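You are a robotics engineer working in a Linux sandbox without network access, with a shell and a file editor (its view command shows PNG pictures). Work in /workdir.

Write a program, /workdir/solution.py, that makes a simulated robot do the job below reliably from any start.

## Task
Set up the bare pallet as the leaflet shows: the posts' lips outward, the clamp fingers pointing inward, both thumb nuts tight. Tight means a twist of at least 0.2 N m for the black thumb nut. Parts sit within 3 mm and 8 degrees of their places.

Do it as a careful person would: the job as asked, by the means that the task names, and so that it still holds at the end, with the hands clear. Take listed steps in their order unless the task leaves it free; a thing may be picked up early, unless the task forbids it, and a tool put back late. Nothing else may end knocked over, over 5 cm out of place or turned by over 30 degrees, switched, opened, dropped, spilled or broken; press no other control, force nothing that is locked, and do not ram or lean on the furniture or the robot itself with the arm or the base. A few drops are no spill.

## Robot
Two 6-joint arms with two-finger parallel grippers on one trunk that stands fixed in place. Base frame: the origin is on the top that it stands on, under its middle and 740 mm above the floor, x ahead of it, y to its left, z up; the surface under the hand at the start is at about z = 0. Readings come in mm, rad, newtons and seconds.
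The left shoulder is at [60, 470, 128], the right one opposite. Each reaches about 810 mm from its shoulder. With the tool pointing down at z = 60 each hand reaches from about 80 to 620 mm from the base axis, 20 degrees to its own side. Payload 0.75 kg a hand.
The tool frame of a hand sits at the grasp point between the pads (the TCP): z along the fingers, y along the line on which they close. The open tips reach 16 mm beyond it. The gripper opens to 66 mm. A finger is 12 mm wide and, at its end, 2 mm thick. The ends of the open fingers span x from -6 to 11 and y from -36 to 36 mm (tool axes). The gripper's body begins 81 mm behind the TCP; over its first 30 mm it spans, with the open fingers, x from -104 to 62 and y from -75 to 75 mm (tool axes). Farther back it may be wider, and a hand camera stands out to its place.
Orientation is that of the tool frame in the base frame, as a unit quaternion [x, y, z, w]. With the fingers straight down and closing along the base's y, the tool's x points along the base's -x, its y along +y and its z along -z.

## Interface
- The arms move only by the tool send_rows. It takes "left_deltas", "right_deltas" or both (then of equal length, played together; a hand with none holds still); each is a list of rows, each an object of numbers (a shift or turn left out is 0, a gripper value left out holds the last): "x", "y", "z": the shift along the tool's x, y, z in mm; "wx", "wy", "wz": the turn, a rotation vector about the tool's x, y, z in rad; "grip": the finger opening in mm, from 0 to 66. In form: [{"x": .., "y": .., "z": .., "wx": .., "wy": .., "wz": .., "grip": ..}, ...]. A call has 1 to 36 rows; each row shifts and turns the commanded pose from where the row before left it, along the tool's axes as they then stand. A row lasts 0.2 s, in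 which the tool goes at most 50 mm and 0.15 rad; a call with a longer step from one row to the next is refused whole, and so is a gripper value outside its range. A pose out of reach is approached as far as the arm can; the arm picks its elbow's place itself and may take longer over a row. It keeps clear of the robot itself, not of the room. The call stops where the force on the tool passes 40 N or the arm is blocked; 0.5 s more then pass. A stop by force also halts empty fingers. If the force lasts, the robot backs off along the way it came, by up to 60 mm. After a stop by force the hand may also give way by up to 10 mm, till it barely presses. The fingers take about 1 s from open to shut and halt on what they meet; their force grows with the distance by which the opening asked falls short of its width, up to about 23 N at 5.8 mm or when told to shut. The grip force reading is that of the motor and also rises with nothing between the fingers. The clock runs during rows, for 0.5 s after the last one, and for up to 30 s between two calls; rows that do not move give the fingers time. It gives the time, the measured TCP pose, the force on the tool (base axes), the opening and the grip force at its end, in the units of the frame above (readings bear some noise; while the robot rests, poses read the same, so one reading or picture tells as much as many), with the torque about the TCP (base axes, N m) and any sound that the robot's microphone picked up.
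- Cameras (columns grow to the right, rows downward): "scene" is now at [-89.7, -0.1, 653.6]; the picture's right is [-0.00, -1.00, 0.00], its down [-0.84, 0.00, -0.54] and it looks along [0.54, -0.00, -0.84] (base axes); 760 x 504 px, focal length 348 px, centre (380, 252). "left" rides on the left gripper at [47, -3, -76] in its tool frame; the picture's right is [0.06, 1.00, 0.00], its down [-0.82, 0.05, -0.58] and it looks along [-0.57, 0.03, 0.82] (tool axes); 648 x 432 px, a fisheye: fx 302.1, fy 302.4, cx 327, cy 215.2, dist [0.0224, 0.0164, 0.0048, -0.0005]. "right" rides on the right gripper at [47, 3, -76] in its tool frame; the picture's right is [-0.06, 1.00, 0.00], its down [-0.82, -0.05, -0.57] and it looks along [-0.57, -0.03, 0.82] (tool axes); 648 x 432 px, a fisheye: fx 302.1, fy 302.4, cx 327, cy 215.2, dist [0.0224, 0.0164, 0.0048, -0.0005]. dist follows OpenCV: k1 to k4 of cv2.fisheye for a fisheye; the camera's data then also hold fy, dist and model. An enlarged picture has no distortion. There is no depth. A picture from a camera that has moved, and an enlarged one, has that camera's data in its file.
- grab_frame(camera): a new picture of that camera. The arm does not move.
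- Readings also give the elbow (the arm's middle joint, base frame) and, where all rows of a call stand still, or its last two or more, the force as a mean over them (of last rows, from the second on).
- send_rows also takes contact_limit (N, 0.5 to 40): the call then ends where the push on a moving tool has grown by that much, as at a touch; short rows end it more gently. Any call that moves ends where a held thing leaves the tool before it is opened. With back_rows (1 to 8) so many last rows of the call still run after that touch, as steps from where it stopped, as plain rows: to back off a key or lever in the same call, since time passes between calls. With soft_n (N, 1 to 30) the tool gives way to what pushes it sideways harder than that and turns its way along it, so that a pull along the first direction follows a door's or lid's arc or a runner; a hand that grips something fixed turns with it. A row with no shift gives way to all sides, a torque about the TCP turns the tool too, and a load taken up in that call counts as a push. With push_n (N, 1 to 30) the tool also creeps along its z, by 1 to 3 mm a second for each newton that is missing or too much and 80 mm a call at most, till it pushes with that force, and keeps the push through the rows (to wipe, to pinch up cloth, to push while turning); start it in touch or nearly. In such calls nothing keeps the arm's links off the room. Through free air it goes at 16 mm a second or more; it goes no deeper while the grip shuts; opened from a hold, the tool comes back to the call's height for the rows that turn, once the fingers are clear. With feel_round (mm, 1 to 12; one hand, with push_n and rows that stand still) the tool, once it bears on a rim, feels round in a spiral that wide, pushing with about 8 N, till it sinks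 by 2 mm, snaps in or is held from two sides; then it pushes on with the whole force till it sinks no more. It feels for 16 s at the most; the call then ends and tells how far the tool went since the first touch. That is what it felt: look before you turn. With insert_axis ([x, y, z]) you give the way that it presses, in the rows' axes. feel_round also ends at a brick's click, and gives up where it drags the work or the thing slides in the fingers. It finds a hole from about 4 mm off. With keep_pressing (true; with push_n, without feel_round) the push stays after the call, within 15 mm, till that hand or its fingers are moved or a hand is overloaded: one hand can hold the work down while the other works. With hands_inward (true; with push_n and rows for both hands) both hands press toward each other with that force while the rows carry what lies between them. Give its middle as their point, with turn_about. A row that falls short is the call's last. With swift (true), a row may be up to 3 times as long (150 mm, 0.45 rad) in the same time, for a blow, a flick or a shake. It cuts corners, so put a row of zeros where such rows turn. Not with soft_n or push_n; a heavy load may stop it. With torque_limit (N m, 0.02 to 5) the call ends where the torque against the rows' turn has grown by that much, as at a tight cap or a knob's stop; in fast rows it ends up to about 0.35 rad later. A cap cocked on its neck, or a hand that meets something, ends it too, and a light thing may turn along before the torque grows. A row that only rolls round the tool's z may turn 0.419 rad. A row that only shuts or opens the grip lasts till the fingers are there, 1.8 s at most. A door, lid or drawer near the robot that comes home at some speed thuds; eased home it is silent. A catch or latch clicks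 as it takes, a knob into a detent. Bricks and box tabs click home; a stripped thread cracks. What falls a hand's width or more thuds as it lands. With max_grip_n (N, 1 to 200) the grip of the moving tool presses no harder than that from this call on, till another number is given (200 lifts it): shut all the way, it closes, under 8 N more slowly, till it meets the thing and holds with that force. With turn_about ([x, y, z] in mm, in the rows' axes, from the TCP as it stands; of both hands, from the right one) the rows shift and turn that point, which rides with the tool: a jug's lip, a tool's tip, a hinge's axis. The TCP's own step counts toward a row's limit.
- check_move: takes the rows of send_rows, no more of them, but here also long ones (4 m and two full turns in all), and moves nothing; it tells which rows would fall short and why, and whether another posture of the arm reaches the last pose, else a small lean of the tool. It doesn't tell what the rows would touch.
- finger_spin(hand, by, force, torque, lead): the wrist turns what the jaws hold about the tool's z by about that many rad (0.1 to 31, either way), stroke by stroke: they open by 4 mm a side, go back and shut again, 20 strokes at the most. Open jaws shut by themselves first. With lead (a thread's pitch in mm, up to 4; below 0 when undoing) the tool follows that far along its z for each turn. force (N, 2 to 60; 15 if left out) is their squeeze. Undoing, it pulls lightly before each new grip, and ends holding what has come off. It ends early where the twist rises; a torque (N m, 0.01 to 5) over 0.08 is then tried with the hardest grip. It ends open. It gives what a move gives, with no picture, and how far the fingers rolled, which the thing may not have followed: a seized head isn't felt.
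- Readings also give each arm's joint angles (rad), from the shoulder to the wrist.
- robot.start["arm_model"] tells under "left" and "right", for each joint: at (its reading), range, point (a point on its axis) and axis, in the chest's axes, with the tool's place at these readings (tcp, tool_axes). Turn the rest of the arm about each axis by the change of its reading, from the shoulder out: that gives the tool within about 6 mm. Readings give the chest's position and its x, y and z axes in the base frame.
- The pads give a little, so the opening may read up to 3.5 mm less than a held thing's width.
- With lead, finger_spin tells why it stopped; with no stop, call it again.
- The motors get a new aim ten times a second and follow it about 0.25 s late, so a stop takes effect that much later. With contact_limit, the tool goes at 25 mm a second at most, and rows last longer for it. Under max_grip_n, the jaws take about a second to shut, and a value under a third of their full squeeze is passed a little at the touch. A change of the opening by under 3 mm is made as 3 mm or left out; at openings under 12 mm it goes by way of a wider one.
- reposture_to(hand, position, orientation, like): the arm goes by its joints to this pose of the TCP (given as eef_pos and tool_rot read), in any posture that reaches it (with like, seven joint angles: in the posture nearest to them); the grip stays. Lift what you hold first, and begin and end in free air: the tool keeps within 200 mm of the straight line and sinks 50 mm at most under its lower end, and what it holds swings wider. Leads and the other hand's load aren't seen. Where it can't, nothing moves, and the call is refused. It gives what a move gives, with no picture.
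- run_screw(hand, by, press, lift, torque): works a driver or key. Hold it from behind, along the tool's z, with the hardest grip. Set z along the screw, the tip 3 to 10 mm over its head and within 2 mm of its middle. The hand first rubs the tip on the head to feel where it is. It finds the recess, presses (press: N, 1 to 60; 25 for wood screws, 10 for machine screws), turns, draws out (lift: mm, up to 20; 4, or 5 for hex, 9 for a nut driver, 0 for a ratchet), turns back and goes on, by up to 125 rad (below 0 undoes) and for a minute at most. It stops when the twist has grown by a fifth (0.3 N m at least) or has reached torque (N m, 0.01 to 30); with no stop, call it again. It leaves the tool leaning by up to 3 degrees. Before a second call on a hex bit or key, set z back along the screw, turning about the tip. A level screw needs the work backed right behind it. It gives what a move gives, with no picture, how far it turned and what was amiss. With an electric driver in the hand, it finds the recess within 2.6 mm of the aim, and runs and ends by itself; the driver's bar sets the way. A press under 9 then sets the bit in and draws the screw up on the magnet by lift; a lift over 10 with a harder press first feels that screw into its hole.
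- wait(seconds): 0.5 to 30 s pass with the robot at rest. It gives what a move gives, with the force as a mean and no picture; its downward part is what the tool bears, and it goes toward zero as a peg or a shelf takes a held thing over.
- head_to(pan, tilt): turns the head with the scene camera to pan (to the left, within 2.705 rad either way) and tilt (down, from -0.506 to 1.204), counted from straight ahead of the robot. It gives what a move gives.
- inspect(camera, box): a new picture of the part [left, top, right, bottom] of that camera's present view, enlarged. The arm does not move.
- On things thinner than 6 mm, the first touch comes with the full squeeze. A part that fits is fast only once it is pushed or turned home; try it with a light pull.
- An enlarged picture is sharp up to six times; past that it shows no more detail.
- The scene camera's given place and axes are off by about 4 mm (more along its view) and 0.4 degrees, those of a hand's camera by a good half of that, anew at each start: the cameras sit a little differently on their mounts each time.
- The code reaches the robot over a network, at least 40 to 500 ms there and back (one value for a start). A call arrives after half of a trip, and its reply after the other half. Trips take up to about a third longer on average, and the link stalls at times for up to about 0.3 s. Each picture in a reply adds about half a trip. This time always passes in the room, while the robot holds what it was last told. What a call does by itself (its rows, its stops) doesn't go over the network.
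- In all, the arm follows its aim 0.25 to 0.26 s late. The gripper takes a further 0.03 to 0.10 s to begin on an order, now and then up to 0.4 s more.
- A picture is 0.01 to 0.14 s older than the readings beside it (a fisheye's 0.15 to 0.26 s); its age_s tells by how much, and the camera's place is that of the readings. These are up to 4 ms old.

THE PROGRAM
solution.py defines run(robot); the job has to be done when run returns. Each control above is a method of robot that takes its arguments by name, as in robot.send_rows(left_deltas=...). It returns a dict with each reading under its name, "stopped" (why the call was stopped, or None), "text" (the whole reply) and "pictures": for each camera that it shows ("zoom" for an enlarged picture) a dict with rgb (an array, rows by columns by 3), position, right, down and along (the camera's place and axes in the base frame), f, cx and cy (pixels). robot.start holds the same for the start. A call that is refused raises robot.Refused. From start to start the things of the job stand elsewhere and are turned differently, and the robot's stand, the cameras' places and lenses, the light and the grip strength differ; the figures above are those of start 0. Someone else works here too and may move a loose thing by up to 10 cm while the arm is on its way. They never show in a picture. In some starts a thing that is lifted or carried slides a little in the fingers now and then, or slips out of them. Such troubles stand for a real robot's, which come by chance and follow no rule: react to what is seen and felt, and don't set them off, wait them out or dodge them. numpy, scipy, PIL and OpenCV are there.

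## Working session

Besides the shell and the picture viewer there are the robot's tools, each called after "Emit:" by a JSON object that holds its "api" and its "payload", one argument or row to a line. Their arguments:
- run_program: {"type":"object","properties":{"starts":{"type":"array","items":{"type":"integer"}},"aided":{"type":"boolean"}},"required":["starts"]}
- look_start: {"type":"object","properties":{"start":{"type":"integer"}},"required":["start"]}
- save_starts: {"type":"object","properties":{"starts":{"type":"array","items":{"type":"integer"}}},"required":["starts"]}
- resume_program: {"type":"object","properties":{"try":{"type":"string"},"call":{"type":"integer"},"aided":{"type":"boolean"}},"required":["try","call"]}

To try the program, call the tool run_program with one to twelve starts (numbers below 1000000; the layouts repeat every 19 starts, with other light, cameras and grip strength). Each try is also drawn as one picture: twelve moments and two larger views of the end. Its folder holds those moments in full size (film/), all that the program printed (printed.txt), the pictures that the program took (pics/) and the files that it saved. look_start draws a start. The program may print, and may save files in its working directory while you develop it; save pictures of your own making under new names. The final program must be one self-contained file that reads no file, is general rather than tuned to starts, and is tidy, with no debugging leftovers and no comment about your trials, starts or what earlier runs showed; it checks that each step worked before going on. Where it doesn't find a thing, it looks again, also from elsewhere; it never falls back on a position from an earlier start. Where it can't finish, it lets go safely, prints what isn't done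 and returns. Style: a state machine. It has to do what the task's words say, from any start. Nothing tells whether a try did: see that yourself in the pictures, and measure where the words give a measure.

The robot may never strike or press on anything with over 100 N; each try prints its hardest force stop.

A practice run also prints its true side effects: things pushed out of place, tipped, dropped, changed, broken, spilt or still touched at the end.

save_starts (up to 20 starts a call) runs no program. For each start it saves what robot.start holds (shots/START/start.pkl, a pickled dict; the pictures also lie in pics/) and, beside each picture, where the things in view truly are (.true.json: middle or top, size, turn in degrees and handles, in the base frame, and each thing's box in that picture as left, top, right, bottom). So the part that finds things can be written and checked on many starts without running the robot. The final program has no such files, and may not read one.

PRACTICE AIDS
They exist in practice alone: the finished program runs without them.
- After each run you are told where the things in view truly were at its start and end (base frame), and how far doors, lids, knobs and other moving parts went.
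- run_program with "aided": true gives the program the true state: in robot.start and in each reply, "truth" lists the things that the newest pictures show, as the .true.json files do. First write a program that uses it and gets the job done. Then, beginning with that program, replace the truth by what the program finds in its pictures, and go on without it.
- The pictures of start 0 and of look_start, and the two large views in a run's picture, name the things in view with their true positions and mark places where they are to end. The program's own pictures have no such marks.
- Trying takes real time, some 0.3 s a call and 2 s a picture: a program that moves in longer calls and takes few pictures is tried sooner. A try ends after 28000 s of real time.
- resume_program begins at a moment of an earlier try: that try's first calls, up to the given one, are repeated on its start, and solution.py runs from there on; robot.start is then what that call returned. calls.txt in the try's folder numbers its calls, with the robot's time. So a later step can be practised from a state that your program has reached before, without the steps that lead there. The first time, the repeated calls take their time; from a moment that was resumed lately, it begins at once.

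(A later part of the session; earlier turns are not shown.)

```bash
cd /workdir; cat src/p0_head.py src/p1_shapes.py
```

```text
"""Sets up the fixture pallet as its leaflet shows.

The pallet is the reference for everything: the head camera and both arms are calibrated
against its outline and holes, and parts are located by fitting their shapes to edges in the
pictures. A state machine (class Job) takes each part through find, plan, pick, fit and check.
Lengths are in mm and angles in rad; poses are 4 x 4 matrices in the base frame.
"""
import collections
import contextlib
import functools
import itertools
import math
from dataclasses import dataclass
from enum import Enum, auto

import cv2
import numpy as np
from scipy.spatial.transform import Rotation

DEG = math.pi / 180
UP = np.array([0.0, 0.0, 1.0])
norm = np.linalg.norm
inv = np.linalg.inv


# ------------------------------------------------------------------ poses

def rot(vector):
    return Rotation.from_rotvec(np.array(vector, float)).as_matrix()


def rotvec(matrix):
    return Rotation.from_matrix(matrix).as_rotvec()


def rot_x(a):
    c, s = math.cos(a), math.sin(a)
    return np.array([[1.0, 0, 0], [0, c, -s], [0, s, c]])


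def rot_y(a):
    c, s = math.cos(a), math.sin(a)
    return np.array([[c, 0, s], [0, 1.0, 0], [-s, 0, c]])


def rot_z(a):
    c, s = math.cos(a), math.sin(a)
    return np.array([[c, -s, 0], [s, c, 0], [0, 0, 1.0]])


def pose(rotation=None, place=(0, 0, 0)):
    T = np.eye(4)
    T[:3, 3] = place
    if rotation is not None:
        T[:3, :3] = rotation
    return T


def apply(T, points):
    return np.asarray(points, float) @ T[:3, :3].T + T[:3, 3]


def shifted(T, by):
    """The pose, or the stack of poses, moved by that vector."""
    return T + np.outer(np.r_[by, 0], [0, 0, 0, 1])


def lifted(T, height):
    return shifted(T, UP * height)


def displaced(T, twist, pivot):
    """T turned by twist[:3] about the pivot, then shifted by twist[3:]."""
    R = rot(twist[:3])
    return pose(R @ T[:3, :3], R @ (T[:3, 3] - pivot) + pivot + twist[3:])


def twist_between(A, B, pivot):
    """The twist about the pivot that takes pose A to pose B."""
    D = B @ inv(A)
    return np.r_[rotvec(D[:3, :3]), apply(D, pivot) - pivot]


def unit(v):
    return v / (norm(v, axis=-1, keepdims=True) + 1e-12)


def angle_between(a, b):
    return math.acos(np.clip(unit(a) @ unit(b), -1, 1))


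def wrapped(a):
    return (a + math.pi) % (2 * math.pi) - math.pi


def spread(turn, shift):
    """Covariance of a twist from standard deviations (one number or three for each half)."""
    return np.diag(np.r_[np.broadcast_to(turn, 3), np.broadcast_to(shift, 3)] ** 2.0)


# ------------------------------------------------------------------ shapes

GREY = np.full(3, 1 / 3)
CONTRAST = {                      # weights of R, G, B under which a material stands out
    'blue': np.array([-0.8, -0.2, 1.0]), 'green': np.array([-0.8, 1.3, -0.5]),
    'red': np.array([0.8, -0.4, -0.4]), 'brass': np.array([0.45, 0.0, -1.0]),
    'black': -GREY, 'slate': -GREY, 'white': GREY, 'metal': None}
COLOURS = ('blue', 'green', 'red', 'brass')


def along(a, b, step):
    """Evenly spaced points on a straight edge, and its direction."""
    n = max(1, round(norm(b - a) / step))
    return a + np.outer((np.arange(n) + 0.5) / n, b - a), np.tile(unit(b - a), (n, 1))


def ring(radius, z, centre=(0, 0), sides=40):
    a = np.arange(sides) * 2 * math.pi / sides
    return np.c_[centre[0] + radius * np.cos(a), centre[1] + radius * np.sin(a), np.full(sides, z)]


def oblong(x0, x1, y0, y1, z):
    return np.array([[x0, y0, z], [x1, y0, z], [x1, y1, z], [x0, y1, z]], float)


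class Solid:
    """A convex piece between two anticlockwise outlines, with samples of its edges."""

    def __init__(self, low, high, material, step=2.0):
        self.material, self.corners, self.count = material, np.vstack([low, high]), len(low)
        sides = unit(np.cross(np.roll(low, -1, 0) - low, high - low))
        self.normals = np.vstack([sides, UP, -UP])
        self.offsets = np.r_[(sides * low).sum(1), high[0, 2], -low[0, 2]]
        self.middle = self.corners.mean(0)
        self.radius = norm(self.corners - self.middle, axis=1).max()
        self.round = self.count > 8
        rows = []
        for i in range(self.count):
            j = (i + 1) % self.count
            for a, b, other, sharp in ((low[i], low[j], -UP, 1), (high[i], high[j], UP, 1),
                                       (low[i], high[i], sides[i - 1], not self.round)):
                points, tangents = along(a, b, step)
                rows.append(np.c_[points, tangents, np.tile(np.r_[sides[i], other, sharp], (len(points), 1))])
        self.samples = np.vstack(rows)

    def crossed(self, eye, points, grow=0.0):
        """Where the rays from the eye through the points enter this piece (1 at the point; else inf)."""
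        rays = points - eye
        entry = np.full(len(points), np.inf)
        near = norm(np.cross(unit(rays), self.middle - eye), axis=1) < self.radius + 2 * abs(grow)
        if near.any():
            slope = rays[near] @ self.normals.T
            slope[abs(slope) < 1e-9] = 1e-9
            at = (self.offsets + grow - self.normals @ eye) / slope
            first = np.where(slope < 0, at, 0).max(1)
            last = np.where(slope > 0, at, np.inf).min(1)
            entry[near] = np.where(first < last, first, np.inf)
        return entry

    def distance(self, points):
        """About how far the points lie outside the piece (negative inside)."""
        depth = points @ self.normals.T - self.offsets
        if self.round:
            depth = np.c_[depth[:, :-2].max(1), depth[:, -2:]]
        return norm(np.maximum(depth, 0), axis=1) + np.minimum(depth.max(1), 0)


def box(x0, x1, y0, y1, z0, z1, material, step=2.0):
    return Solid(oblong(x0, x1, y0, y1, z0), oblong(x0, x1, y0, y1, z1), material, step)


def drum(radius, z0, z1, material, top=None, centre=(0, 0)):
    return Solid(ring(radius, z0, centre), ring(top or radius, z1, centre), material)


def mark(outline, facing=1, dark_inside=True, step=2.0):
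    """Samples of a flat light-to-dark edge: point, tangent, way to the dark side, face normal."""
    rows = []
    for a, b in zip(outline, np.roll(outline, -1, 0)):
        points, tangents = along(a, b, step)
        dark = np.cross(UP, tangents) * (1 if dark_inside else -1)
        rows.append(np.c_[points, tangents, dark, np.tile(UP * facing, (len(points), 1))])
    return np.vstack(rows)


def bore(radius, z, facing=1, centre=(0, 0)):
    return mark(ring(radius, z, centre, 20), facing)


@dataclass
class Edges:
    """Edge samples in a shape's frame, as seen from one place."""
    points: np.ndarray
    tangents: np.ndarray
    outward: np.ndarray
    weights: np.ndarray           # colour weights under which the picture steps at the edge
    signed: np.ndarray            # whether it must step down going outward
    faint: np.ndarray             # whether the step may be too weak to show

    def __getitem__(self, keep):
        return Edges(*(a[keep] for a in vars(self).values()))

    def __len__(self):
        return len(self.points)


class Shape:
    """Convex pieces and flat marks. Edges of the pieces are used only if they are 'outlined'."""

    def __init__(self, solids, marks=(), outlined=True):
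        self.solids, self.outlined = solids, outlined
        self.marks = np.vstack(marks) if len(marks) else np.zeros((0, 12))
        self.corners = np.vstack([s.corners for s in solids])
        self.middle = (self.corners.min(0) + self.corners.max(0)) / 2
        self.radius = norm(self.corners - self.middle, axis=1).max()

    def distance(self, points):
        return np.min([s.distance(points) for s in self.solids], 0)

    def edges(self, eye):
        m = self.marks[((eye - self.marks[:, :3]) * self.marks[:, 9:]).sum(1) > 0]
        for solid in self.solids:
            m = m[solid.crossed(eye, m[:, :3] + 0.3 * m[:, 9:], 0.05) > 1]
        faint = np.full(len(m), self.solids[0].material in ('black', 'metal'))
        groups = [(m[:, :3], m[:, 3:6], m[:, 6:9], np.tile(GREY, (len(m), 1)), ~faint, faint)]
        if self.outlined:
            groups += [self._edges_of(solid, eye) for solid in self.solids]
        return Edges(*(np.concatenate(column) for column in zip(*groups)))

    def _edges_of(self, solid, eye):
        s = solid.samples
        sight = unit(eye - s[:, :3])
        one, two = (sight * s[:, 6:9]).sum(1) > 0, (sight * s[:, 9:12]).sum(1) > 0
        keep = (one != two) | (one & (s[:, 12] > 0))
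        s, contour, sight = s[keep], (one != two)[keep], sight[keep]
        points, tangents = s[:, :3], s[:, 3:6]
        across = unit(np.cross(tangents, sight))
        outward = across * np.sign((across * (s[:, 6:9] + s[:, 9:12])).sum(1) + 1e-9)[:, None]
        own = CONTRAST[solid.material]
        signed = contour & (own is not None)
        weights = np.where(signed[:, None], GREY if own is None else own, GREY)
        seen = np.ones(len(s), bool)
        for other in self.solids:
            if other is solid:
                continue
            gap = (other.crossed(eye, points, -0.05) - 1) * norm(eye - points, axis=1)
            seen &= gap > -0.05
            backed = contour & np.isfinite(other.crossed(eye, points + 0.8 * outward))
            if other.material == solid.material or solid.material == 'metal':
                signed[backed], weights[backed] = False, GREY
            if other.material == solid.material or solid.round:
                inner = other.distance(points + 0.4 * unit(s[:, 6:9] + s[:, 9:12])) < 0.36
                seen &= ~(inner & ~contour)
            if solid.material == 'black' and other.material == 'red':
                weights[backed] = -CONTRAST['red']
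        return tuple(a[seen] for a in (points, tangents, outward, weights, signed, ~signed))


def post(height, material):
    return Shape([Solid(oblong(-5, 5, -5, 5, -16), oblong(-7, 7, -7, 7, -14), material),
                  box(-7, 7, -7, 7, -14, 0, material), box(-12.95, 12.95, -12.95, 12.95, 0, height, material),
                  box(4.1, 12.95, -12.95, 12.95, height, height + 13.9, material)])


PALLET_TOP = 32.0
STUD_TOP, GUIDE_TOP = 62.0, 47.0
STUD_U, STUD_V, GUIDE_V = 5.0, 60.0, 79.0


def pallet_shape():
    """Origin on the top's middle line, x toward the round end."""
    arc = np.linspace(-math.pi / 2, math.pi / 2, 25)
    outline = np.vstack([[[-145, 90, 0], [-145, -90, 0]], np.c_[135 + 90 * np.cos(arc), 90 * np.sin(arc), 0 * arc]])
    solids = [Solid(outline - [0, 0, PALLET_TOP], outline, 'white', 50)]
    marks = [mark(outline, dark_inside=False, step=6), mark(oblong(160.3, 200, -9.9, 9.9, 0), step=4)]
    marks += [bore(6.13, 0, centre=(u, 0)) for u in (-55, 65)]
    for side in (-1, 1):
        solids += [drum(4, 0, STUD_TOP, 'metal', centre=(STUD_U, side * STUD_V)),
                   drum(2.5, 0, GUIDE_TOP, 'metal', centre=(STUD_U, side * GUIDE_V))]
        marks += [bore(4.08, 0, centre=(u, side * 58)) for u in (-60, 60)]
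        marks += [mark(oblong(u - 7.3, u + 7.3, side * 52 - 7.3, side * 52 + 7.3, 0), step=2.5) for u in (-120, 115)]
    return Shape(solids, marks, outlined=False)


def finger_piece(side, opening, back, front, step=50.0):
    """A piece of a gripper finger between two sections (x from, x to, inner y, outer y, z)."""
    def section(x0, x1, inner, outer, z):
        return oblong(x0, x1, *sorted((side * (opening / 2 + inner), side * (opening / 2 + outer))), z)
    return Solid(section(*back), section(*front), 'black', step)


PAD_MIDDLE, TIP = 4.0, 16.0       # of the gripper's pads along the tool's x, and their end along its z
FINGER_END = (-0.9, 9.2, -0.1, 1.7, TIP)


def fingertips(opening):
    shape = Shape([finger_piece(side, opening, (-10.1, 13.5, 2.4, 15, -10), FINGER_END, 1.5) for side in (-1, 1)])
    for solid in shape.solids:
        solid.samples = solid.samples[solid.samples[:, 2] > -9] * np.r_[np.ones(12), 0]
    return shape


@functools.lru_cache(maxsize=None)
def _fingers(opening):
    sections = [(-15, 16, 7, 32, -81), (-15, 30, 6, 32, -64), (-17, 24, 4, 30, -44),
                (-10.1, 13.5, 1.5, 15, -10), FINGER_END]
    return Shape([finger_piece(side, opening, *pair) for side in (-1, 1) for pair in zip(sections, sections[1:])])


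def fingers(opening):
    """Both gripper fingers in the tool frame."""
    return _fingers(round(opening))


@dataclass(eq=False)
class Grip:
    """A way to take a part: how wide it is between the fingers, and points that may lie between their tips."""
    width: float
    points: tuple


def grip_at(width, *heights):
    return Grip(width, tuple((0, 0, z) for z in heights))


@dataclass(eq=False)
class Kind:
    """A kind of thing. Its frame has z up as it sits on the pallet, and its origin on what bears it."""
    name: str
    shape: Shape
    cue: str                      # the colour by which it is spotted
    rests: tuple                  # directions in its frame that can point down
    headings: tuple = None        # in its frame, which a hand that takes it can face; None: any
    grips: tuple = ()             # the usual one, then those for a part in a tight spot
    seats: tuple = ()             # its places in the pallet's frame
    entry: float = 16.0           # how far over its seat it comes clear of its hole or stud
    wobble: float = 0.0           # what it costs more to stand it on the bench

    @property
    def round(self):
        return self.headings is None

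    @property
    def foot(self):
        """Its lowest point on its axis: the end of its peg, if it has one."""
        return UP * self.shape.corners[:, 2].min()


def seats(*places, z=0.0):
    return tuple(pose(rot_z(turn * DEG), (u, v, z)) for u, v, turn in places)


X, Y = np.eye(3)[:2]
SQUARE = (0, 90 * DEG, 180 * DEG, 270 * DEG)
STUDS = ((STUD_U, -STUD_V, 90), (STUD_U, STUD_V, -90))
PALLET = pallet_shape()
LEAFLET = Shape([box(0, 3, -218, 218, z, z + 15, 'white', 300) for z in range(0, 300, 15)])
LEAFLET_LEAN = 30 * DEG
BLOCK_TOP = 22.0
BLOCK = Kind('block', Shape([box(-58, 58, -58, 58, 0, BLOCK_TOP, 'slate', 5)]), 'slate', (-UP,), SQUARE)
PAD = Kind('rest pad',
           Shape([drum(4.8, -16, -14.5, 'metal', top=6), drum(6, -14.5, 0, 'metal'), drum(14, 0, 18, 'metal'),
                  drum(14, 18, 24, 'black'), drum(14, 24, 26, 'black', top=12)]),
           'plain', (-UP, X, UP), None, (grip_at(28, 13), grip_at(12, -10)),
           seats((-55, 0, 0), (65, 0, 0)), wobble=8)
PIN = Kind('locating pin',
           Shape([drum(3, -16, -14.8, 'brass', top=4), drum(4, -14.8, 0, 'brass'), drum(7.5, 0, 26, 'brass'),
                  drum(4, 26, 41, 'brass'), drum(4, 41, 48, 'brass', top=1.5)]),
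           'brass', (-UP, X), None, (grip_at(15, 14), grip_at(8, -10, 36)),
           seats((-60, -58, 0), (60, 58, 0)), wobble=12)
TALL_POST = Kind('tall post', post(44, 'blue'), 'blue', (-UP, X, -X, Y, -Y), SQUARE,
                 (grip_at(26, 22, 32), grip_at(26, 8, 40), grip_at(14, -10)),
                 seats((-120, -52, 180), (-120, 52, 180)), wobble=4)
SHORT_POST = Kind('short post', post(26, 'green'), 'green', (-UP, X, -X, Y, -Y), SQUARE,
                  (grip_at(26, 14), grip_at(26, 6, 22), grip_at(14, -10)),
                  seats((115, -52, 0), (115, 52, 0)), wobble=2)
SLEEVE = Kind('spacer sleeve', Shape([drum(10, 0, 36, 'metal')], [bore(4.55, 36), bore(4.55, 0, -1)]),
              'plain', (-UP, X), None, (grip_at(20, 22), grip_at(20, 7, 31)), seats(*STUDS), STUD_TOP)
CLAMP = Kind('clamp finger',
             Shape([box(-26.85, 32, -10.85, 10.85, 0, 12, 'red'), box(32, 41.5, -10.5, 10.5, 0.6, 11.4, 'black')],
                   [bore(r, z, up, (x, 0)) for r, x in ((4.93, 0), (3.5, -19)) for z, up in ((12, 1), (0, -1))]),
             'red', (-UP, Y), SQUARE[::2], (Grip(21.7, ((4, 0, 10),)), Grip(21.7, ((-18, 0, 10), (28, 0, 10)))),
             seats(*STUDS, z=36), STUD_TOP - 36)
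NUT = Kind('thumb nut',
           Shape([drum(8, 0, 3, 'black'), drum(13.9, 3, 15, 'black')], [bore(4.37, 15), bore(4.37, 0, -1)]),
           'plain', (-UP, X, UP), None, (grip_at(28, 11.5), grip_at(28, 6)), seats(*STUDS, z=48), STUD_TOP - 48)
PARTS = (PAD, PIN, TALL_POST, SHORT_POST, SLEEVE, CLAMP, NUT)      # in the leaflet's order
```

```bash
cd /workdir; cat src/p2_vision.py
```

```text
# ------------------------------------------------------------------ fitting shapes to pictures

class View:
    """A picture with its lens; 'pose' is the best estimate of the camera's pose."""

    def __init__(self, picture):
        self.rgb = picture['rgb']
        u, _, vt = np.linalg.svd(np.array([picture['right'], picture['down'], picture['along']]).T)
        self.read = pose(u @ vt, picture['position'])
        self.pose = self.read
        self.focal = np.array([picture['f'], picture.get('fy', picture['f'])])
        self.centre = np.array([picture['cx'], picture['cy']]) - 0.5
        self.bend = picture.get('dist')
        self.size = np.array(self.rgb.shape[1::-1])
        self.image = cv2.GaussianBlur(self.rgb.astype(np.float32), (0, 0), 0.8)
        self.blockers = []        # (shape, pose) of the robot's own parts in the picture
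        self._slopes = None

    @property
    def eye(self):
        return self.pose[:3, 3]

    def _bent(self, angle):
        a2, k = angle * angle, self.bend
        return 1 + a2 * (k[0] + a2 * (k[1] + a2 * (k[2] + a2 * k[3])))

    def project(self, points):
        p = (np.atleast_2d(points) - self.eye) @ self.pose[:3, :3]
        if self.bend is None:
            return p[:, :2] / np.maximum(p[:, 2:], 1e-3) * self.focal + self.centre
        r = norm(p[:, :2], axis=1) + 1e-9
        angle = np.minimum(np.arctan2(r, p[:, 2]), 1.5)
        return p[:, :2] * (angle * self._bent(angle) / r)[:, None] * self.focal + self.centre

    def rays(self, pixels):
        m = (np.atleast_2d(pixels) - self.centre) / self.focal
        if self.bend is None:
            return unit(np.c_[m, np.ones(len(m))]) @ self.pose[:3, :3].T
        r = norm(m, axis=1) + 1e-9
        angle = r
        for _ in range(10):
            angle = r / self._bent(angle)
        return np.c_[m * (np.sin(angle) / r)[:, None], np.cos(angle)] @ self.pose[:3, :3].T

    def at_height(self, pixels, z):
        rays = self.rays(pixels)
        return self.eye + rays * ((z - self.eye[2]) / np.minimum(rays[:, 2], -1e-3))[:, None]

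    def shows(self, pixels, margin=3):
        inside = ((pixels >= margin) & (pixels < self.size - 1 - margin)).all(-1)
        return inside if self.bend is None else inside & (norm(pixels - self.centre, axis=-1) < 335)

    def scale(self, point):
        """Pixels to a mm at that point."""
        return self.focal[0] / norm(point - self.eye)

    def colours(self, pixels):
        pixels = pixels.astype(np.float32)
        return cv2.remap(self.image, pixels[..., 0], pixels[..., 1], cv2.INTER_CUBIC, borderMode=cv2.BORDER_REPLICATE)

    @property
    def slopes(self):
        if self._slopes is None:
            smooth = cv2.GaussianBlur(self.image, (0, 0), 1.3)
            self._slopes = np.concatenate([cv2.Sobel(smooth, cv2.CV_32F, *d) / 8 for d in ((1, 0), (0, 1))], 2)
        return self._slopes


def stitched(tiles):
    """One view from equally enlarged parts of a picture, with their exposure evened out."""
    corners = np.rint([[tiles[0]['cy'] - tile['cy'], tiles[0]['cx'] - tile['cx']] for tile in tiles]).astype(int)
    rows, columns, _ = tiles[0]['rgb'].shape
    rgb = np.zeros((*(corners.max(0) + [rows, columns]), 3), np.float32)
    for tile, (y, x) in zip(tiles, corners):
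        part = tile['rgb'].astype(np.float32)
        seams = [(rgb[y:y + rows, x - 1], part[:, 0])] if x else []
        seams += [(rgb[y - 1, x:x + columns], part[0])] if y else []
        gain = np.median(np.vstack([(old + 1) / (new + 1) for old, new in seams]), 0) if seams else 1
        rgb[y:y + rows, x:x + columns] = part * gain
    return View({**tiles[0], 'rgb': rgb})


@dataclass
class Fit:
    pose: np.ndarray
    information: np.ndarray       # about the twist round the pivot, from the pictures alone
    share: float                  # of the clear edges that should show, the share that does
    count: int
    total: int
    faint_count: int
    faint_total: int


def visible_edges(shape, T, view, others=()):
    """The shape's edges that the view should show past the other (shape, pose) pairs."""
    edges = shape.edges(apply(inv(T), view.eye))
    points = apply(T, edges.points)
    keep = view.shows(view.project(points))
    dark = edges.signed & (edges.weights.sum(1) < -0.5) | edges.faint
    for other, U in (*others, *view.blockers):
        back = inv(U)
        eye, local = apply(back, view.eye), apply(back, points)
        if not (norm(np.cross(unit(local - eye), other.middle - eye), axis=1) < other.radius + 2).any():
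            continue
        for solid in other.solids:
            if solid.material == 'white':
                keep &= (solid.crossed(eye, local, -1.0) > 1)
                continue
            entry = solid.crossed(eye, local, 0.6)
            keep &= (entry > 1) & ~(dark & np.isfinite(entry) & (solid.material == 'black'))
    return edges[keep]


def outline_in(view, T, edges):
    """Pixels of the edge samples, and the outward normals in the picture."""
    pixels = view.project(apply(T, edges.points))
    tangents = unit(view.project(apply(T, edges.points + 0.2 * edges.tangents)) - pixels)
    normals = np.c_[-tangents[:, 1], tangents[:, 0]]
    outward = view.project(apply(T, edges.points + 0.2 * edges.outward)) - pixels
    return pixels, normals * np.where((normals * outward).sum(1) < 0, -1, 1)[:, None]


def find_steps(view, pixels, normals, edges, reach):
    """How far along each normal the picture steps as that edge should, and whether it does."""
    way = np.arange(-reach - 1.0, reach + 1.01, 0.5)
    profile = (view.colours(pixels[:, None] + way[None, :, None] * normals[:, None]) * edges.weights[:, None]).sum(2)
    step = profile[:, :-2] - profile[:, 2:]
    step = np.where(edges.signed[:, None], step, abs(step))
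    way = way[1:-1]
    peak = np.zeros(step.shape, bool)
    peak[:, 1:-1] = (step[:, 1:-1] >= step[:, :-2]) & (step[:, 1:-1] > step[:, 2:])
    rank = np.sqrt(np.maximum(step, 0)) * peak * np.exp(-0.5 * (way / reach) ** 2)
    best, row = rank.argmax(1).clip(1, len(way) - 2), np.arange(len(pixels))
    before, at, after = (step[row, best + k] for k in (-1, 0, 1))
    offset = way[best] + 0.25 * (before - after) / np.minimum(before - 2 * at + after, -1e-6)
    return offset, np.where(peak[row, best], at, 0)


def pixel_motion(view, points, pivot):
    """How the points' pixels move with a twist about the pivot (n x 2 x 6)."""
    base = view.project(points)
    by_shift = np.stack([(view.project(points + 0.05 * e) - base) / 0.05 for e in np.eye(3)], 2)
    by_turn = np.cross((points - pivot)[:, None], by_shift)
    return np.concatenate([by_turn, by_shift], 2)


def best_shift(view, T, edges, reach):
    """The shift in pixels at which the edges agree best with the picture, and how well (0 to 1)."""
    if len(edges) < 8:
        return np.zeros(2), 0.0
    edges, stride = edges[::max(1, len(edges) // 110)], min(max(1.5, reach / 16), 3.0)
    pixels, normals = outline_in(view, T, edges)
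    way = np.arange(-math.ceil(reach / stride), math.ceil(reach / stride) + 1) * stride
    shifts = np.stack(np.meshgrid(way, way), -1).reshape(-1, 2)
    shifts = shifts[norm(shifts, axis=1) <= reach + stride / 2]
    at = np.rint(pixels[:, None] + shifts).astype(int).clip(0, view.size - 1)
    weights = np.c_[edges.weights * normals[:, :1], edges.weights * normals[:, 1:]].astype(np.float32)
    step = -np.einsum('nsk,nk->ns', view.slopes[at[..., 1], at[..., 0]], weights)
    step = np.where(edges.signed[:, None], step, abs(step))
    worth = np.where(edges.faint, 0.5, 1.0)
    score = worth @ (np.maximum(step, 0) / (abs(step) + np.where(edges.faint, 2.0, 4.0)[:, None])) / worth.sum()
    return shifts[score.argmax()], float(score.max())


def slid(view, T, edges, shift, pivot, covariance):
    """The likeliest pose whose outline lies by that shift from the outline at T."""
    J = pixel_motion(view, apply(T, edges.points.mean(0, keepdims=True)), pivot)[0]
    return displaced(T, covariance @ J.T @ np.linalg.solve(J @ covariance @ J.T + 0.1 * np.eye(2), shift), pivot)


def fit_shape(shape, views, expected, covariance, start=None, others=(), pivot=None, reach=5.0):
    """Fits the shape's pose to the edges in the views, given an expected pose and its spread."""
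    T = expected if start is None else start
    pivot = apply(expected, shape.middle) if pivot is None else pivot
    prior = inv(covariance)
    information, tally = np.zeros((6, 6)), np.zeros((2, 2))
    reaches = [r for r in (12.0, 8.0, 5.0, 3.5) if r <= reach] + [2.5, 2.0, 1.5]
    for index, r in enumerate(reaches):
        if index % 2 == 0:
            visible = [visible_edges(shape, T, view, others) for view in views]
        rows, offsets, trust, tally = [], [], [], np.zeros((2, 2))
        for view, edges in zip(views, visible):
            if not len(edges):
                continue
            pixels, normals = outline_in(view, T, edges)
            offset, step = find_steps(view, pixels, normals, edges, r)
            found = step > np.where(edges.faint, 2.5, 3.5)
            if (~edges.faint).sum() > 15:             # a faint edge is easily taken for a clear one nearby
                found &= ~edges.faint | (abs(offset) < 4)
            for faint in (0, 1):
                kind = edges.faint == faint
                tally[faint] += (found & kind & (abs(offset) < 1.2)).sum(), kind.sum()
            J = np.einsum('ni,nij->nj', normals, pixel_motion(view, apply(T, edges.points), pivot))
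            rows.append(J[found])
            offsets.append(offset[found])
            trust.append((np.minimum(step / 10, 1) * np.where(edges.faint, 0.5, 1.0))[found])
        if not rows:
            break
        J, offset, trust = np.vstack(rows), np.concatenate(offsets), np.concatenate(trust)
        away, change = twist_between(expected, T, pivot), np.zeros(6)
        for _ in range(4):
            weight = trust / (1 + ((offset - J @ change) / (0.3 * r)) ** 2)
            information = J.T @ (J * weight[:, None])
            change = np.linalg.solve(information + prior, J.T @ (weight * offset) - prior @ away)
        T = displaced(T, change, pivot)
    shares = tally[:, 0] / np.maximum(tally[:, 1], 1)
    return Fit(T, information, shares[0], *tally.ravel())


def search_shape(shape, view, expected, covariance, reach, turns=(0.0,), others=(), pivot=None):
    """Like fit_shape, but first tries shifts of up to 'reach' pixels and turns about the vertical."""
    pivot = apply(expected, shape.middle) if pivot is None else pivot
    best, start = -1.0, expected
    for turn in turns:
        T = displaced(expected, np.r_[0, 0, turn, 0, 0, 0], pivot)
        edges = visible_edges(shape, T, view, others)
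        shift, score = best_shift(view, T, edges, reach)
        if score > max(best, 0):
            best, start = score, slid(view, T, edges, shift, pivot, covariance)
    return fit_shape(shape, [view], expected, covariance, start, others, pivot, np.clip(1.5 * view.scale(apply(start, shape.middle)), 5, 12))


def merit(fit):
    """How well a fitted shape explains the picture, up to 1."""
    return (fit.count + 0.5 * fit.faint_count) / (fit.total + 0.5 * fit.faint_total + 4)


def fit_held(shape, view, hand, held, others, reach):
    """Fits a gripped shape. It is taken to have slid or swung in the fingers only where the picture clearly says so."""
    axes = np.kron(np.eye(2), hand[:3, :3])
    snug, loose = (axes @ spread(np.array([0.5, swing, 0.5]) * DEG, [slide, 0.7, slide]) @ axes.T for swing, slide in ((1.5, 1.5), (4, 5)))
    best = fit_shape(shape, [view], hand @ held, snug, others=others, reach=8)
    to_beat = merit(best) + 0.13
    for swing in (0, -7, 7, -14, 14, -22, 22, -32, 32):
        if to_beat < 0.88:
            T = hand @ displaced(held, np.r_[0, swing * DEG, 0, 0, 0, 0], np.array([PAD_MIDDLE, 0, TIP - 6]))
            fit = search_shape(shape, view, T, loose, reach, others=others)
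            fit = fit_shape(shape, [view], T, loose, fit.pose, others)
            worth = merit(fit) - 0.3 * norm(rotvec(fit.pose[:3, :3].T @ (hand @ held)[:3, :3]))
            if worth > to_beat:
                best, to_beat = fit, worth
    return best
```

```bash
cd /workdir; cat src/p3_arm.py
```

```text
# ------------------------------------------------------------------ the robot

UPPER_ARM, FOREARM, HAND_LENGTH = 305.94, 300.0, 199.7
ELBOW_BEND = math.atan2(60, 300)
EASY_REACH = 595.0                # of the wrist, from the shoulder
JOINTS_LOW = np.array([-2.6, -1.7, ELBOW_BEND + 0.22, -2.6, 0.25, -2.95])
JOINTS_HIGH = np.array([2.6, 1.2, 2.95, 2.6, 2.17, 2.95])
JOINTS_USUAL = np.array([0.8, 0.4, 1.1, 0.0, 1.5, 0.0])
FRICTION = np.array([4.0, 12.0, 8.0, 4.0, 5.0, 4.5]) / 1000     # how far a joint trails its aim
DITHER = np.array([6.0, 15.0, -12.0, 5.0, 7.0, 6.0]) / 1000
RUN_UP = FRICTION * [3.5, 0, 3.5, 3.5, 3.5, 3.5]                # after which it surely trails
SAG = np.array([0.0, 7.0, 0.0, 0.0, 0.0, 0.0]) / 1000           # how far it rests off its aim
WIDE_OPEN = 66.0
BENCH_MIDDLE = np.array([350.0, 0.0, 30.0])
ERROR_SPREAD = np.r_[np.array([0.7, 0.6, 0.7, 2, 2, 2]) * DEG, np.full(6, 0.1 * DEG),
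                     np.full(3, 0.2 * DEG), np.full(3, 3.0), np.full(3, 0.25 * DEG), np.full(3, 1.5)]


class Trouble(Exception):
    """A step did not work out."""


class Stopped(Trouble):
    """A move ended early, or was refused."""


class NoWay(Trouble):
    """The hand has no clear way to a pose."""


class Unseen(Trouble):
    """A part does not show where it should be."""


class Rig:
    """The link to the robot, with its latest readings."""

    def __init__(self, robot):
        self.robot, self.readings = robot, dict(robot.start)
        self.arms = [Arm(self, 'left'), Arm(self, 'right')]

    def call(self, control, **arguments):
        try:
            reply = getattr(self.robot, control)(**arguments)
        except self.robot.Refused as refusal:
            raise Stopped(f'{control} was refused: {refusal}') from refusal
        self.readings.update(reply)
        return reply

    def picture(self, camera, window=None):
        if window is None:
            return View(self.call('grab_frame', camera=camera)['pictures'][camera])
        return View(self.call('inspect', camera=camera, box=[round(float(b)) for b in window])['pictures']['zoom'])

    def panorama(self, fine=False):
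        """One large picture of the bench, put together from enlarged parts of the head camera's view."""
        width, lefts, tops = (190, (0, 190, 380, 570), (63, 189, 315)) if fine else (285, (0, 237, 474), (63, 252))
        tiles = [self.call('inspect', camera='scene', box=[x, y, x + width, y + width * 504 // 760])['pictures']['zoom']
                 for y in tops for x in lefts]
        return stitched(tiles)


class Arm:
    """One arm: its kinematics, what is known of its errors, and its moves.

    Joints are given as the motors read them. The errors (joint offsets and gains, a shift of the
    base and one of the hand) turn them into the hand's true pose; a Kalman filter learns them.
    """

    def __init__(self, rig, name):
        self.rig, self.name = rig, name
        self.side = 1 if name == 'left' else -1
        self.shoulder = np.add(rig.readings['chest position'], rig.readings['arm_model'][name]['point'][1])
        self.errors, self.doubt = np.zeros(24), np.diag(ERROR_SPREAD ** 2)
        self.lens = View(rig.readings['pictures'][name])
        self.joints = self.inverse(self.read_pose())
        self.aim = self.forward(self.joints - SAG)
        self.read_mount = self.mount = inv(self.read_pose()) @ self.lens.read
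        self.settled = False

    def reading(self, what):
        return self.rig.readings[f'{self.name}_{what}']

    def read_pose(self):
        return pose(Rotation.from_quat(self.reading('tool_rot')).as_matrix(), self.reading('eef_pos'))

    @property
    def opening(self):
        return self.reading('opening')

    # ---- kinematics

    def elbow(self, q):
        return self.shoulder + rot_z(-self.side * q[0]) @ rot_y(q[1] + ELBOW_BEND)[:, 2] * UPPER_ARM

    def forward(self, q):
        R = rot_z(-self.side * q[0]) @ rot_y(q[1] + q[2])
        wrist = self.elbow(q) + R[:, 2] * FOREARM
        R = R @ rot_z(-self.side * q[3]) @ rot_y(q[4]) @ rot_z(-self.side * q[5])
        return pose(R, wrist + R[:, 2] * HAND_LENGTH)

    def inverse(self, T):
        """The joints for one pose or for a stack of poses. Out of reach, the elbow comes out straight."""
        x, y, z = (T[..., :3, 3] - HAND_LENGTH * T[..., :3, 2] - self.shoulder).T
        heading = np.arctan2(y, x)
        bend = np.arccos(np.clip((x * x + y * y + z * z - UPPER_ARM ** 2 - FOREARM ** 2) / (2 * UPPER_ARM * FOREARM), -1, 1))
        lean = np.arctan2(np.hypot(x, y), z) - np.arctan2(FOREARM * np.sin(bend), UPPER_ARM + FOREARM * np.cos(bend))
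        M = np.swapaxes(Rotation.from_euler('ZY', np.stack([heading, lean + bend], -1)).as_matrix(), -1, -2) @ T[..., :3, :3]
        return np.stack([-self.side * heading, lean - ELBOW_BEND, bend + ELBOW_BEND,
                         -self.side * np.arctan2(M[..., 1, 2], M[..., 0, 2]), np.arccos(np.clip(M[..., 2, 2], -1, 1)),
                         -self.side * np.arctan2(M[..., 2, 1], -M[..., 2, 0])], -1)

    def pose_at(self, q, errors=None):
        e = self.errors if errors is None else errors
        T = self.forward(q + e[:6] + e[6:12] * (q - JOINTS_USUAL)) @ pose(rot(e[18:21]), e[21:])
        return displaced(T, e[12:18], BENCH_MIDDLE)

    def joints_for(self, T):
        e = self.errors
        q = self.inverse(inv(displaced(np.eye(4), e[12:18], BENCH_MIDDLE)) @ T @ inv(pose(rot(e[18:21]), e[21:])))
        q = (q - e[:6] + e[6:12] * JOINTS_USUAL) / (1 + e[6:12])
        q[..., 5] = wrapped(q[..., 5])
        return q

    def raised(self, T, height):
        """The pose (or stack of poses) so much higher, drawn toward the shoulder where that is out of reach."""
        T = T.copy()
        T[..., 2, 3] += height
        wrist = T[..., :3, 3] - HAND_LENGTH * T[..., :3, 2] - self.shoulder
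        share = np.sqrt(np.maximum(EASY_REACH ** 2 - wrist[..., 2:] ** 2, 0)) / norm(wrist[..., :2], axis=-1, keepdims=True)
        T[..., :2, 3] -= wrist[..., :2] * np.maximum(1 - share, 0)
        return T

    @property
    def pose(self):
        return self.pose_at(self.joints)

    # ---- seeing

    def look(self, at=None, span=0.0):
        """A picture from the hand's camera; with 'at', an enlarged one of 'span' mm round that point."""
        window = None
        if at is not None:
            self.lens.pose = self.pose @ self.mount
            half = np.clip(self.lens.scale(at) * span / 2, 45, 180)
            middle = self.lens.project(at)[0].clip(half, self.lens.size - half)
            window = np.r_[middle - half, middle + half]
        view = self.rig.picture(self.name, window)
        self._take_joints(self.inverse(view.read @ inv(self.read_mount)))
        self.place_view(view)
        return view

    def place_view(self, view):
        view.pose = self.pose @ self.mount
        view.blockers = [(fingers(self.opening + 2), self.pose)]

    def _take_joints(self, q):
        self.joints = q
        if self.settled:
            self.aim = self.forward(q - SAG)

    def find_fingertips(self):
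        """Learns where the camera sits on the hand from the open fingers' outline."""
        view = self.look(apply(self.pose, [0, 0, 5]), 82)
        view.pose, view.blockers = self.read_mount, []
        shape, loose = fingertips(self.opening), spread(0.01 * DEG, 3.0)
        fit = search_shape(shape, view, np.eye(4), loose, 50)
        fit = fit_shape(shape, [view], np.eye(4), loose, fit.pose, reach=12)
        if fit.share > 0.72:
            self.mount = inv(fit.pose) @ self.read_mount
        return fit.share > 0.72

    def sensitivity(self):
        """How the hand's twist about its grasp point depends on each of the errors."""
        T, steps = self.pose, np.diag(ERROR_SPREAD / 100)
        return np.stack([twist_between(T, self.pose_at(self.joints, self.errors + step), T[:3, 3]) / step.sum()
                         for step in steps], 1)

    def calibrate(self, view, pallet, others):
        """Learns from where the pallet shows in the view. Tells whether it showed clearly."""
        for _ in range(3):
            H, pivot = self.sensitivity(), self.pose[:3, 3]
            expected = H @ self.doubt @ H.T + H[:, :6] @ H[:, :6].T * 0.0005 ** 2 + spread(0.04 * DEG, 0.2)
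            turn, shift = (math.sqrt(np.trace(part)) for part in (expected[:3, :3], expected[3:, 3:]))
            start, rough = pallet, shift > 4
            if rough:
                turns = np.linspace(-2, 2, 7) * turn / 1.7
                start = search_shape(PALLET, view, pallet, expected, 35, turns, others, pivot).pose
            reach = 12 if rough else 4 + shift * view.scale(pivot)
            fit = fit_shape(PALLET, [view], pallet, 4 * expected, start, others, pivot, reach)
            twist = twist_between(fit.pose, pallet, pivot)
            surprise = twist @ np.linalg.solve(expected, twist)
            if fit.count < (120 if rough else 10) or fit.share < 0.62 or surprise > 150:
                return False
            self.errors = self.errors + self.doubt @ H.T @ np.linalg.solve(expected, twist)
            if norm(twist[:3]) < 0.7 * DEG:
                break
            self.place_view(view)
        weight = 4 * fit.information @ inv(expected @ (4 * fit.information) + np.eye(6))
        self.doubt = self.doubt - self.doubt @ H.T @ weight @ H @ self.doubt
        self._take_joints(self.joints_for(pallet @ inv(fit.pose) @ view.pose @ inv(self.mount)))
        self.place_view(view)
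        return True

    # ---- moving

    def _rows(self, aims):
        """Rows that lead the commanded pose through the aims. They are rounded as the robot rounds them."""
        rows = []
        for aim in aims:
            step = inv(self.aim) @ aim
            for left in range(1 + int(max(norm(step[:3, 3]) / 49, norm(rotvec(step[:3, :3])) / 0.148)), 0, -1):
                step = inv(self.aim) @ aim
                shift, turn = np.round(step[:3, 3] / left, 1), np.round(rotvec(step[:3, :3]) / left, 4)
                rows.append(dict(zip(('x', 'y', 'z', 'wx', 'wy', 'wz'), np.r_[shift, turn].tolist())))
                self.aim = self.aim @ pose(rot(turn), shift)
        return rows

    def use(self, control, **arguments):
        """Calls a control that moves this arm by its own rules."""
        try:
            return self.rig.call(control, **arguments)
        finally:
            self.aim, self.settled = self.read_pose(), False
            self.joints = self.inverse(self.aim)

    def send(self, path, grip=None, **options):
        """Plays the joint aims of the path, one a row."""
        rows = self._rows([self.forward(q - SAG) for q in path])
        if grip is not None:
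            rows[0]['grip'] = float(grip)
        aim = self.aim
        for first in range(0, len(rows), 36):
            reply = self.use('send_rows', **{f'{self.name}_deltas': rows[first:first + 36]}, **options)
            if reply['stopped']:
                raise Stopped(reply['stopped'])
        self.aim = aim
        self.doubt[:6, :6] += np.eye(6) * (0.015 * DEG) ** 2
        return reply

    def joint_line(self, a, b, pace):
        """Joints from a to b, easing in and out, at up to 'pace' mm a row."""
        probes = [self.forward(a + (b - a) * k / 4) for k in range(5)]
        length = max(max(norm(B[:3, 3] - A[:3, 3]) / pace, norm(rotvec(A[:3, :3].T @ B[:3, :3])) / 0.14)
                     for A, B in zip(probes, probes[1:]))
        share = np.linspace(0, 1, 3 + int(5 * length))[1:]
        return list(a + np.outer(share - 0.25 * np.sin(2 * math.pi * share) / (2 * math.pi), b - a))

    def straight_line(self, a, T, pace):
        """Joints that take the hand straight from where joints a put it to T."""
        A = self.pose_at(a)
        twist = twist_between(A, T, A[:3, 3])
        count = 1 + int(max(norm(twist[3:]) / pace, norm(twist[:3]) / (0.006 * pace)))
        return [self.joints_for(displaced(A, twist * (k + 1) / count, A[:3, 3])) for k in range(count)]

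    def follow(self, path, dither=0.0, grip=None, **options):
        """Follows the joints of the path, leading each by its friction.

        With dither, the joints then swing ever less about the last place, which frees them from
        their friction and leaves the hand there within a fraction of a millimetre.
        """
        steps = np.diff([self.joints, *path], axis=0)
        aims = [q + FRICTION * np.tanh(step / 0.001) for q, step in zip(path, steps)]
        if dither:
            sizes = np.linspace(dither, 0.4, 6 + 2 * round(2 * dither))
            aims += [path[-1] + DITHER * size * (-1) ** k for k, size in enumerate(sizes)] + [path[-1]]
        reply = self.send(aims + aims[-1:] * (2 if dither else 3), grip, **options)
        if dither:
            self.settled = True
            self._take_joints(self.joints)
        return reply

    def glide(self, T, pace=12.0, dither=0.0, grip=None, **options):
        return self.follow(self.straight_line(self.joints, T, pace), dither, grip, **options)

    def lower(self, T, height, lag=0.0):
        """Comes down to T from that height, each joint from one side. Returns the joints wanted.

        The joints then trail alike each time, and a press can follow without drifting sideways.
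        """
        end = self.joints_for(T)
        way = end - self.joints_for(lifted(T, height))
        start = end - np.where(way > -0.002, 1, -1) * np.maximum(abs(way), RUN_UP)
        self.follow([*np.linspace(self.joints, start + lag, 4)[1:], *np.linspace(start, end, 6)[1:] + lag])
        return end

    def set_grip(self, opening, **options):
        aim, settled = self.aim, self.settled
        reply = self.use('send_rows', **{f'{self.name}_deltas': [{'grip': float(opening)}]}, **options)
        if not reply['stopped']:
            self.aim, self.settled = aim, settled
        return reply

    def relax(self):
        """Makes the present pose the commanded one, so that the hand does not spring when it lets go."""
        self.use('reposture_to', hand=self.name, position=self.reading('eef_pos'), orientation=self.reading('tool_rot'),
                 like=self.reading('joint angles'))

    def press_down(self, rows, force, **options):
        """Lets the hand creep straight down till it pushes with that force."""
        way = -self.pose[2, :3]
        return self.use('send_rows', **{f'{self.name}_deltas': [{}] * min(rows, 36)}, push_n=force, insert_axis=way.tolist(), **options)

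    def roll(self, by, step, **options):
        """Turns the last joint alone by that angle about the tool's z, and holds still for a row."""
        count = 1 + int(abs(by) / step)
        aim = self.aim @ pose(rot_z(by))
        reply = self.use('send_rows', **{f'{self.name}_deltas': [{'wz': by / count}] * count + [{}]}, **options)
        if not reply['stopped']:
            self.aim = aim
        return reply
```

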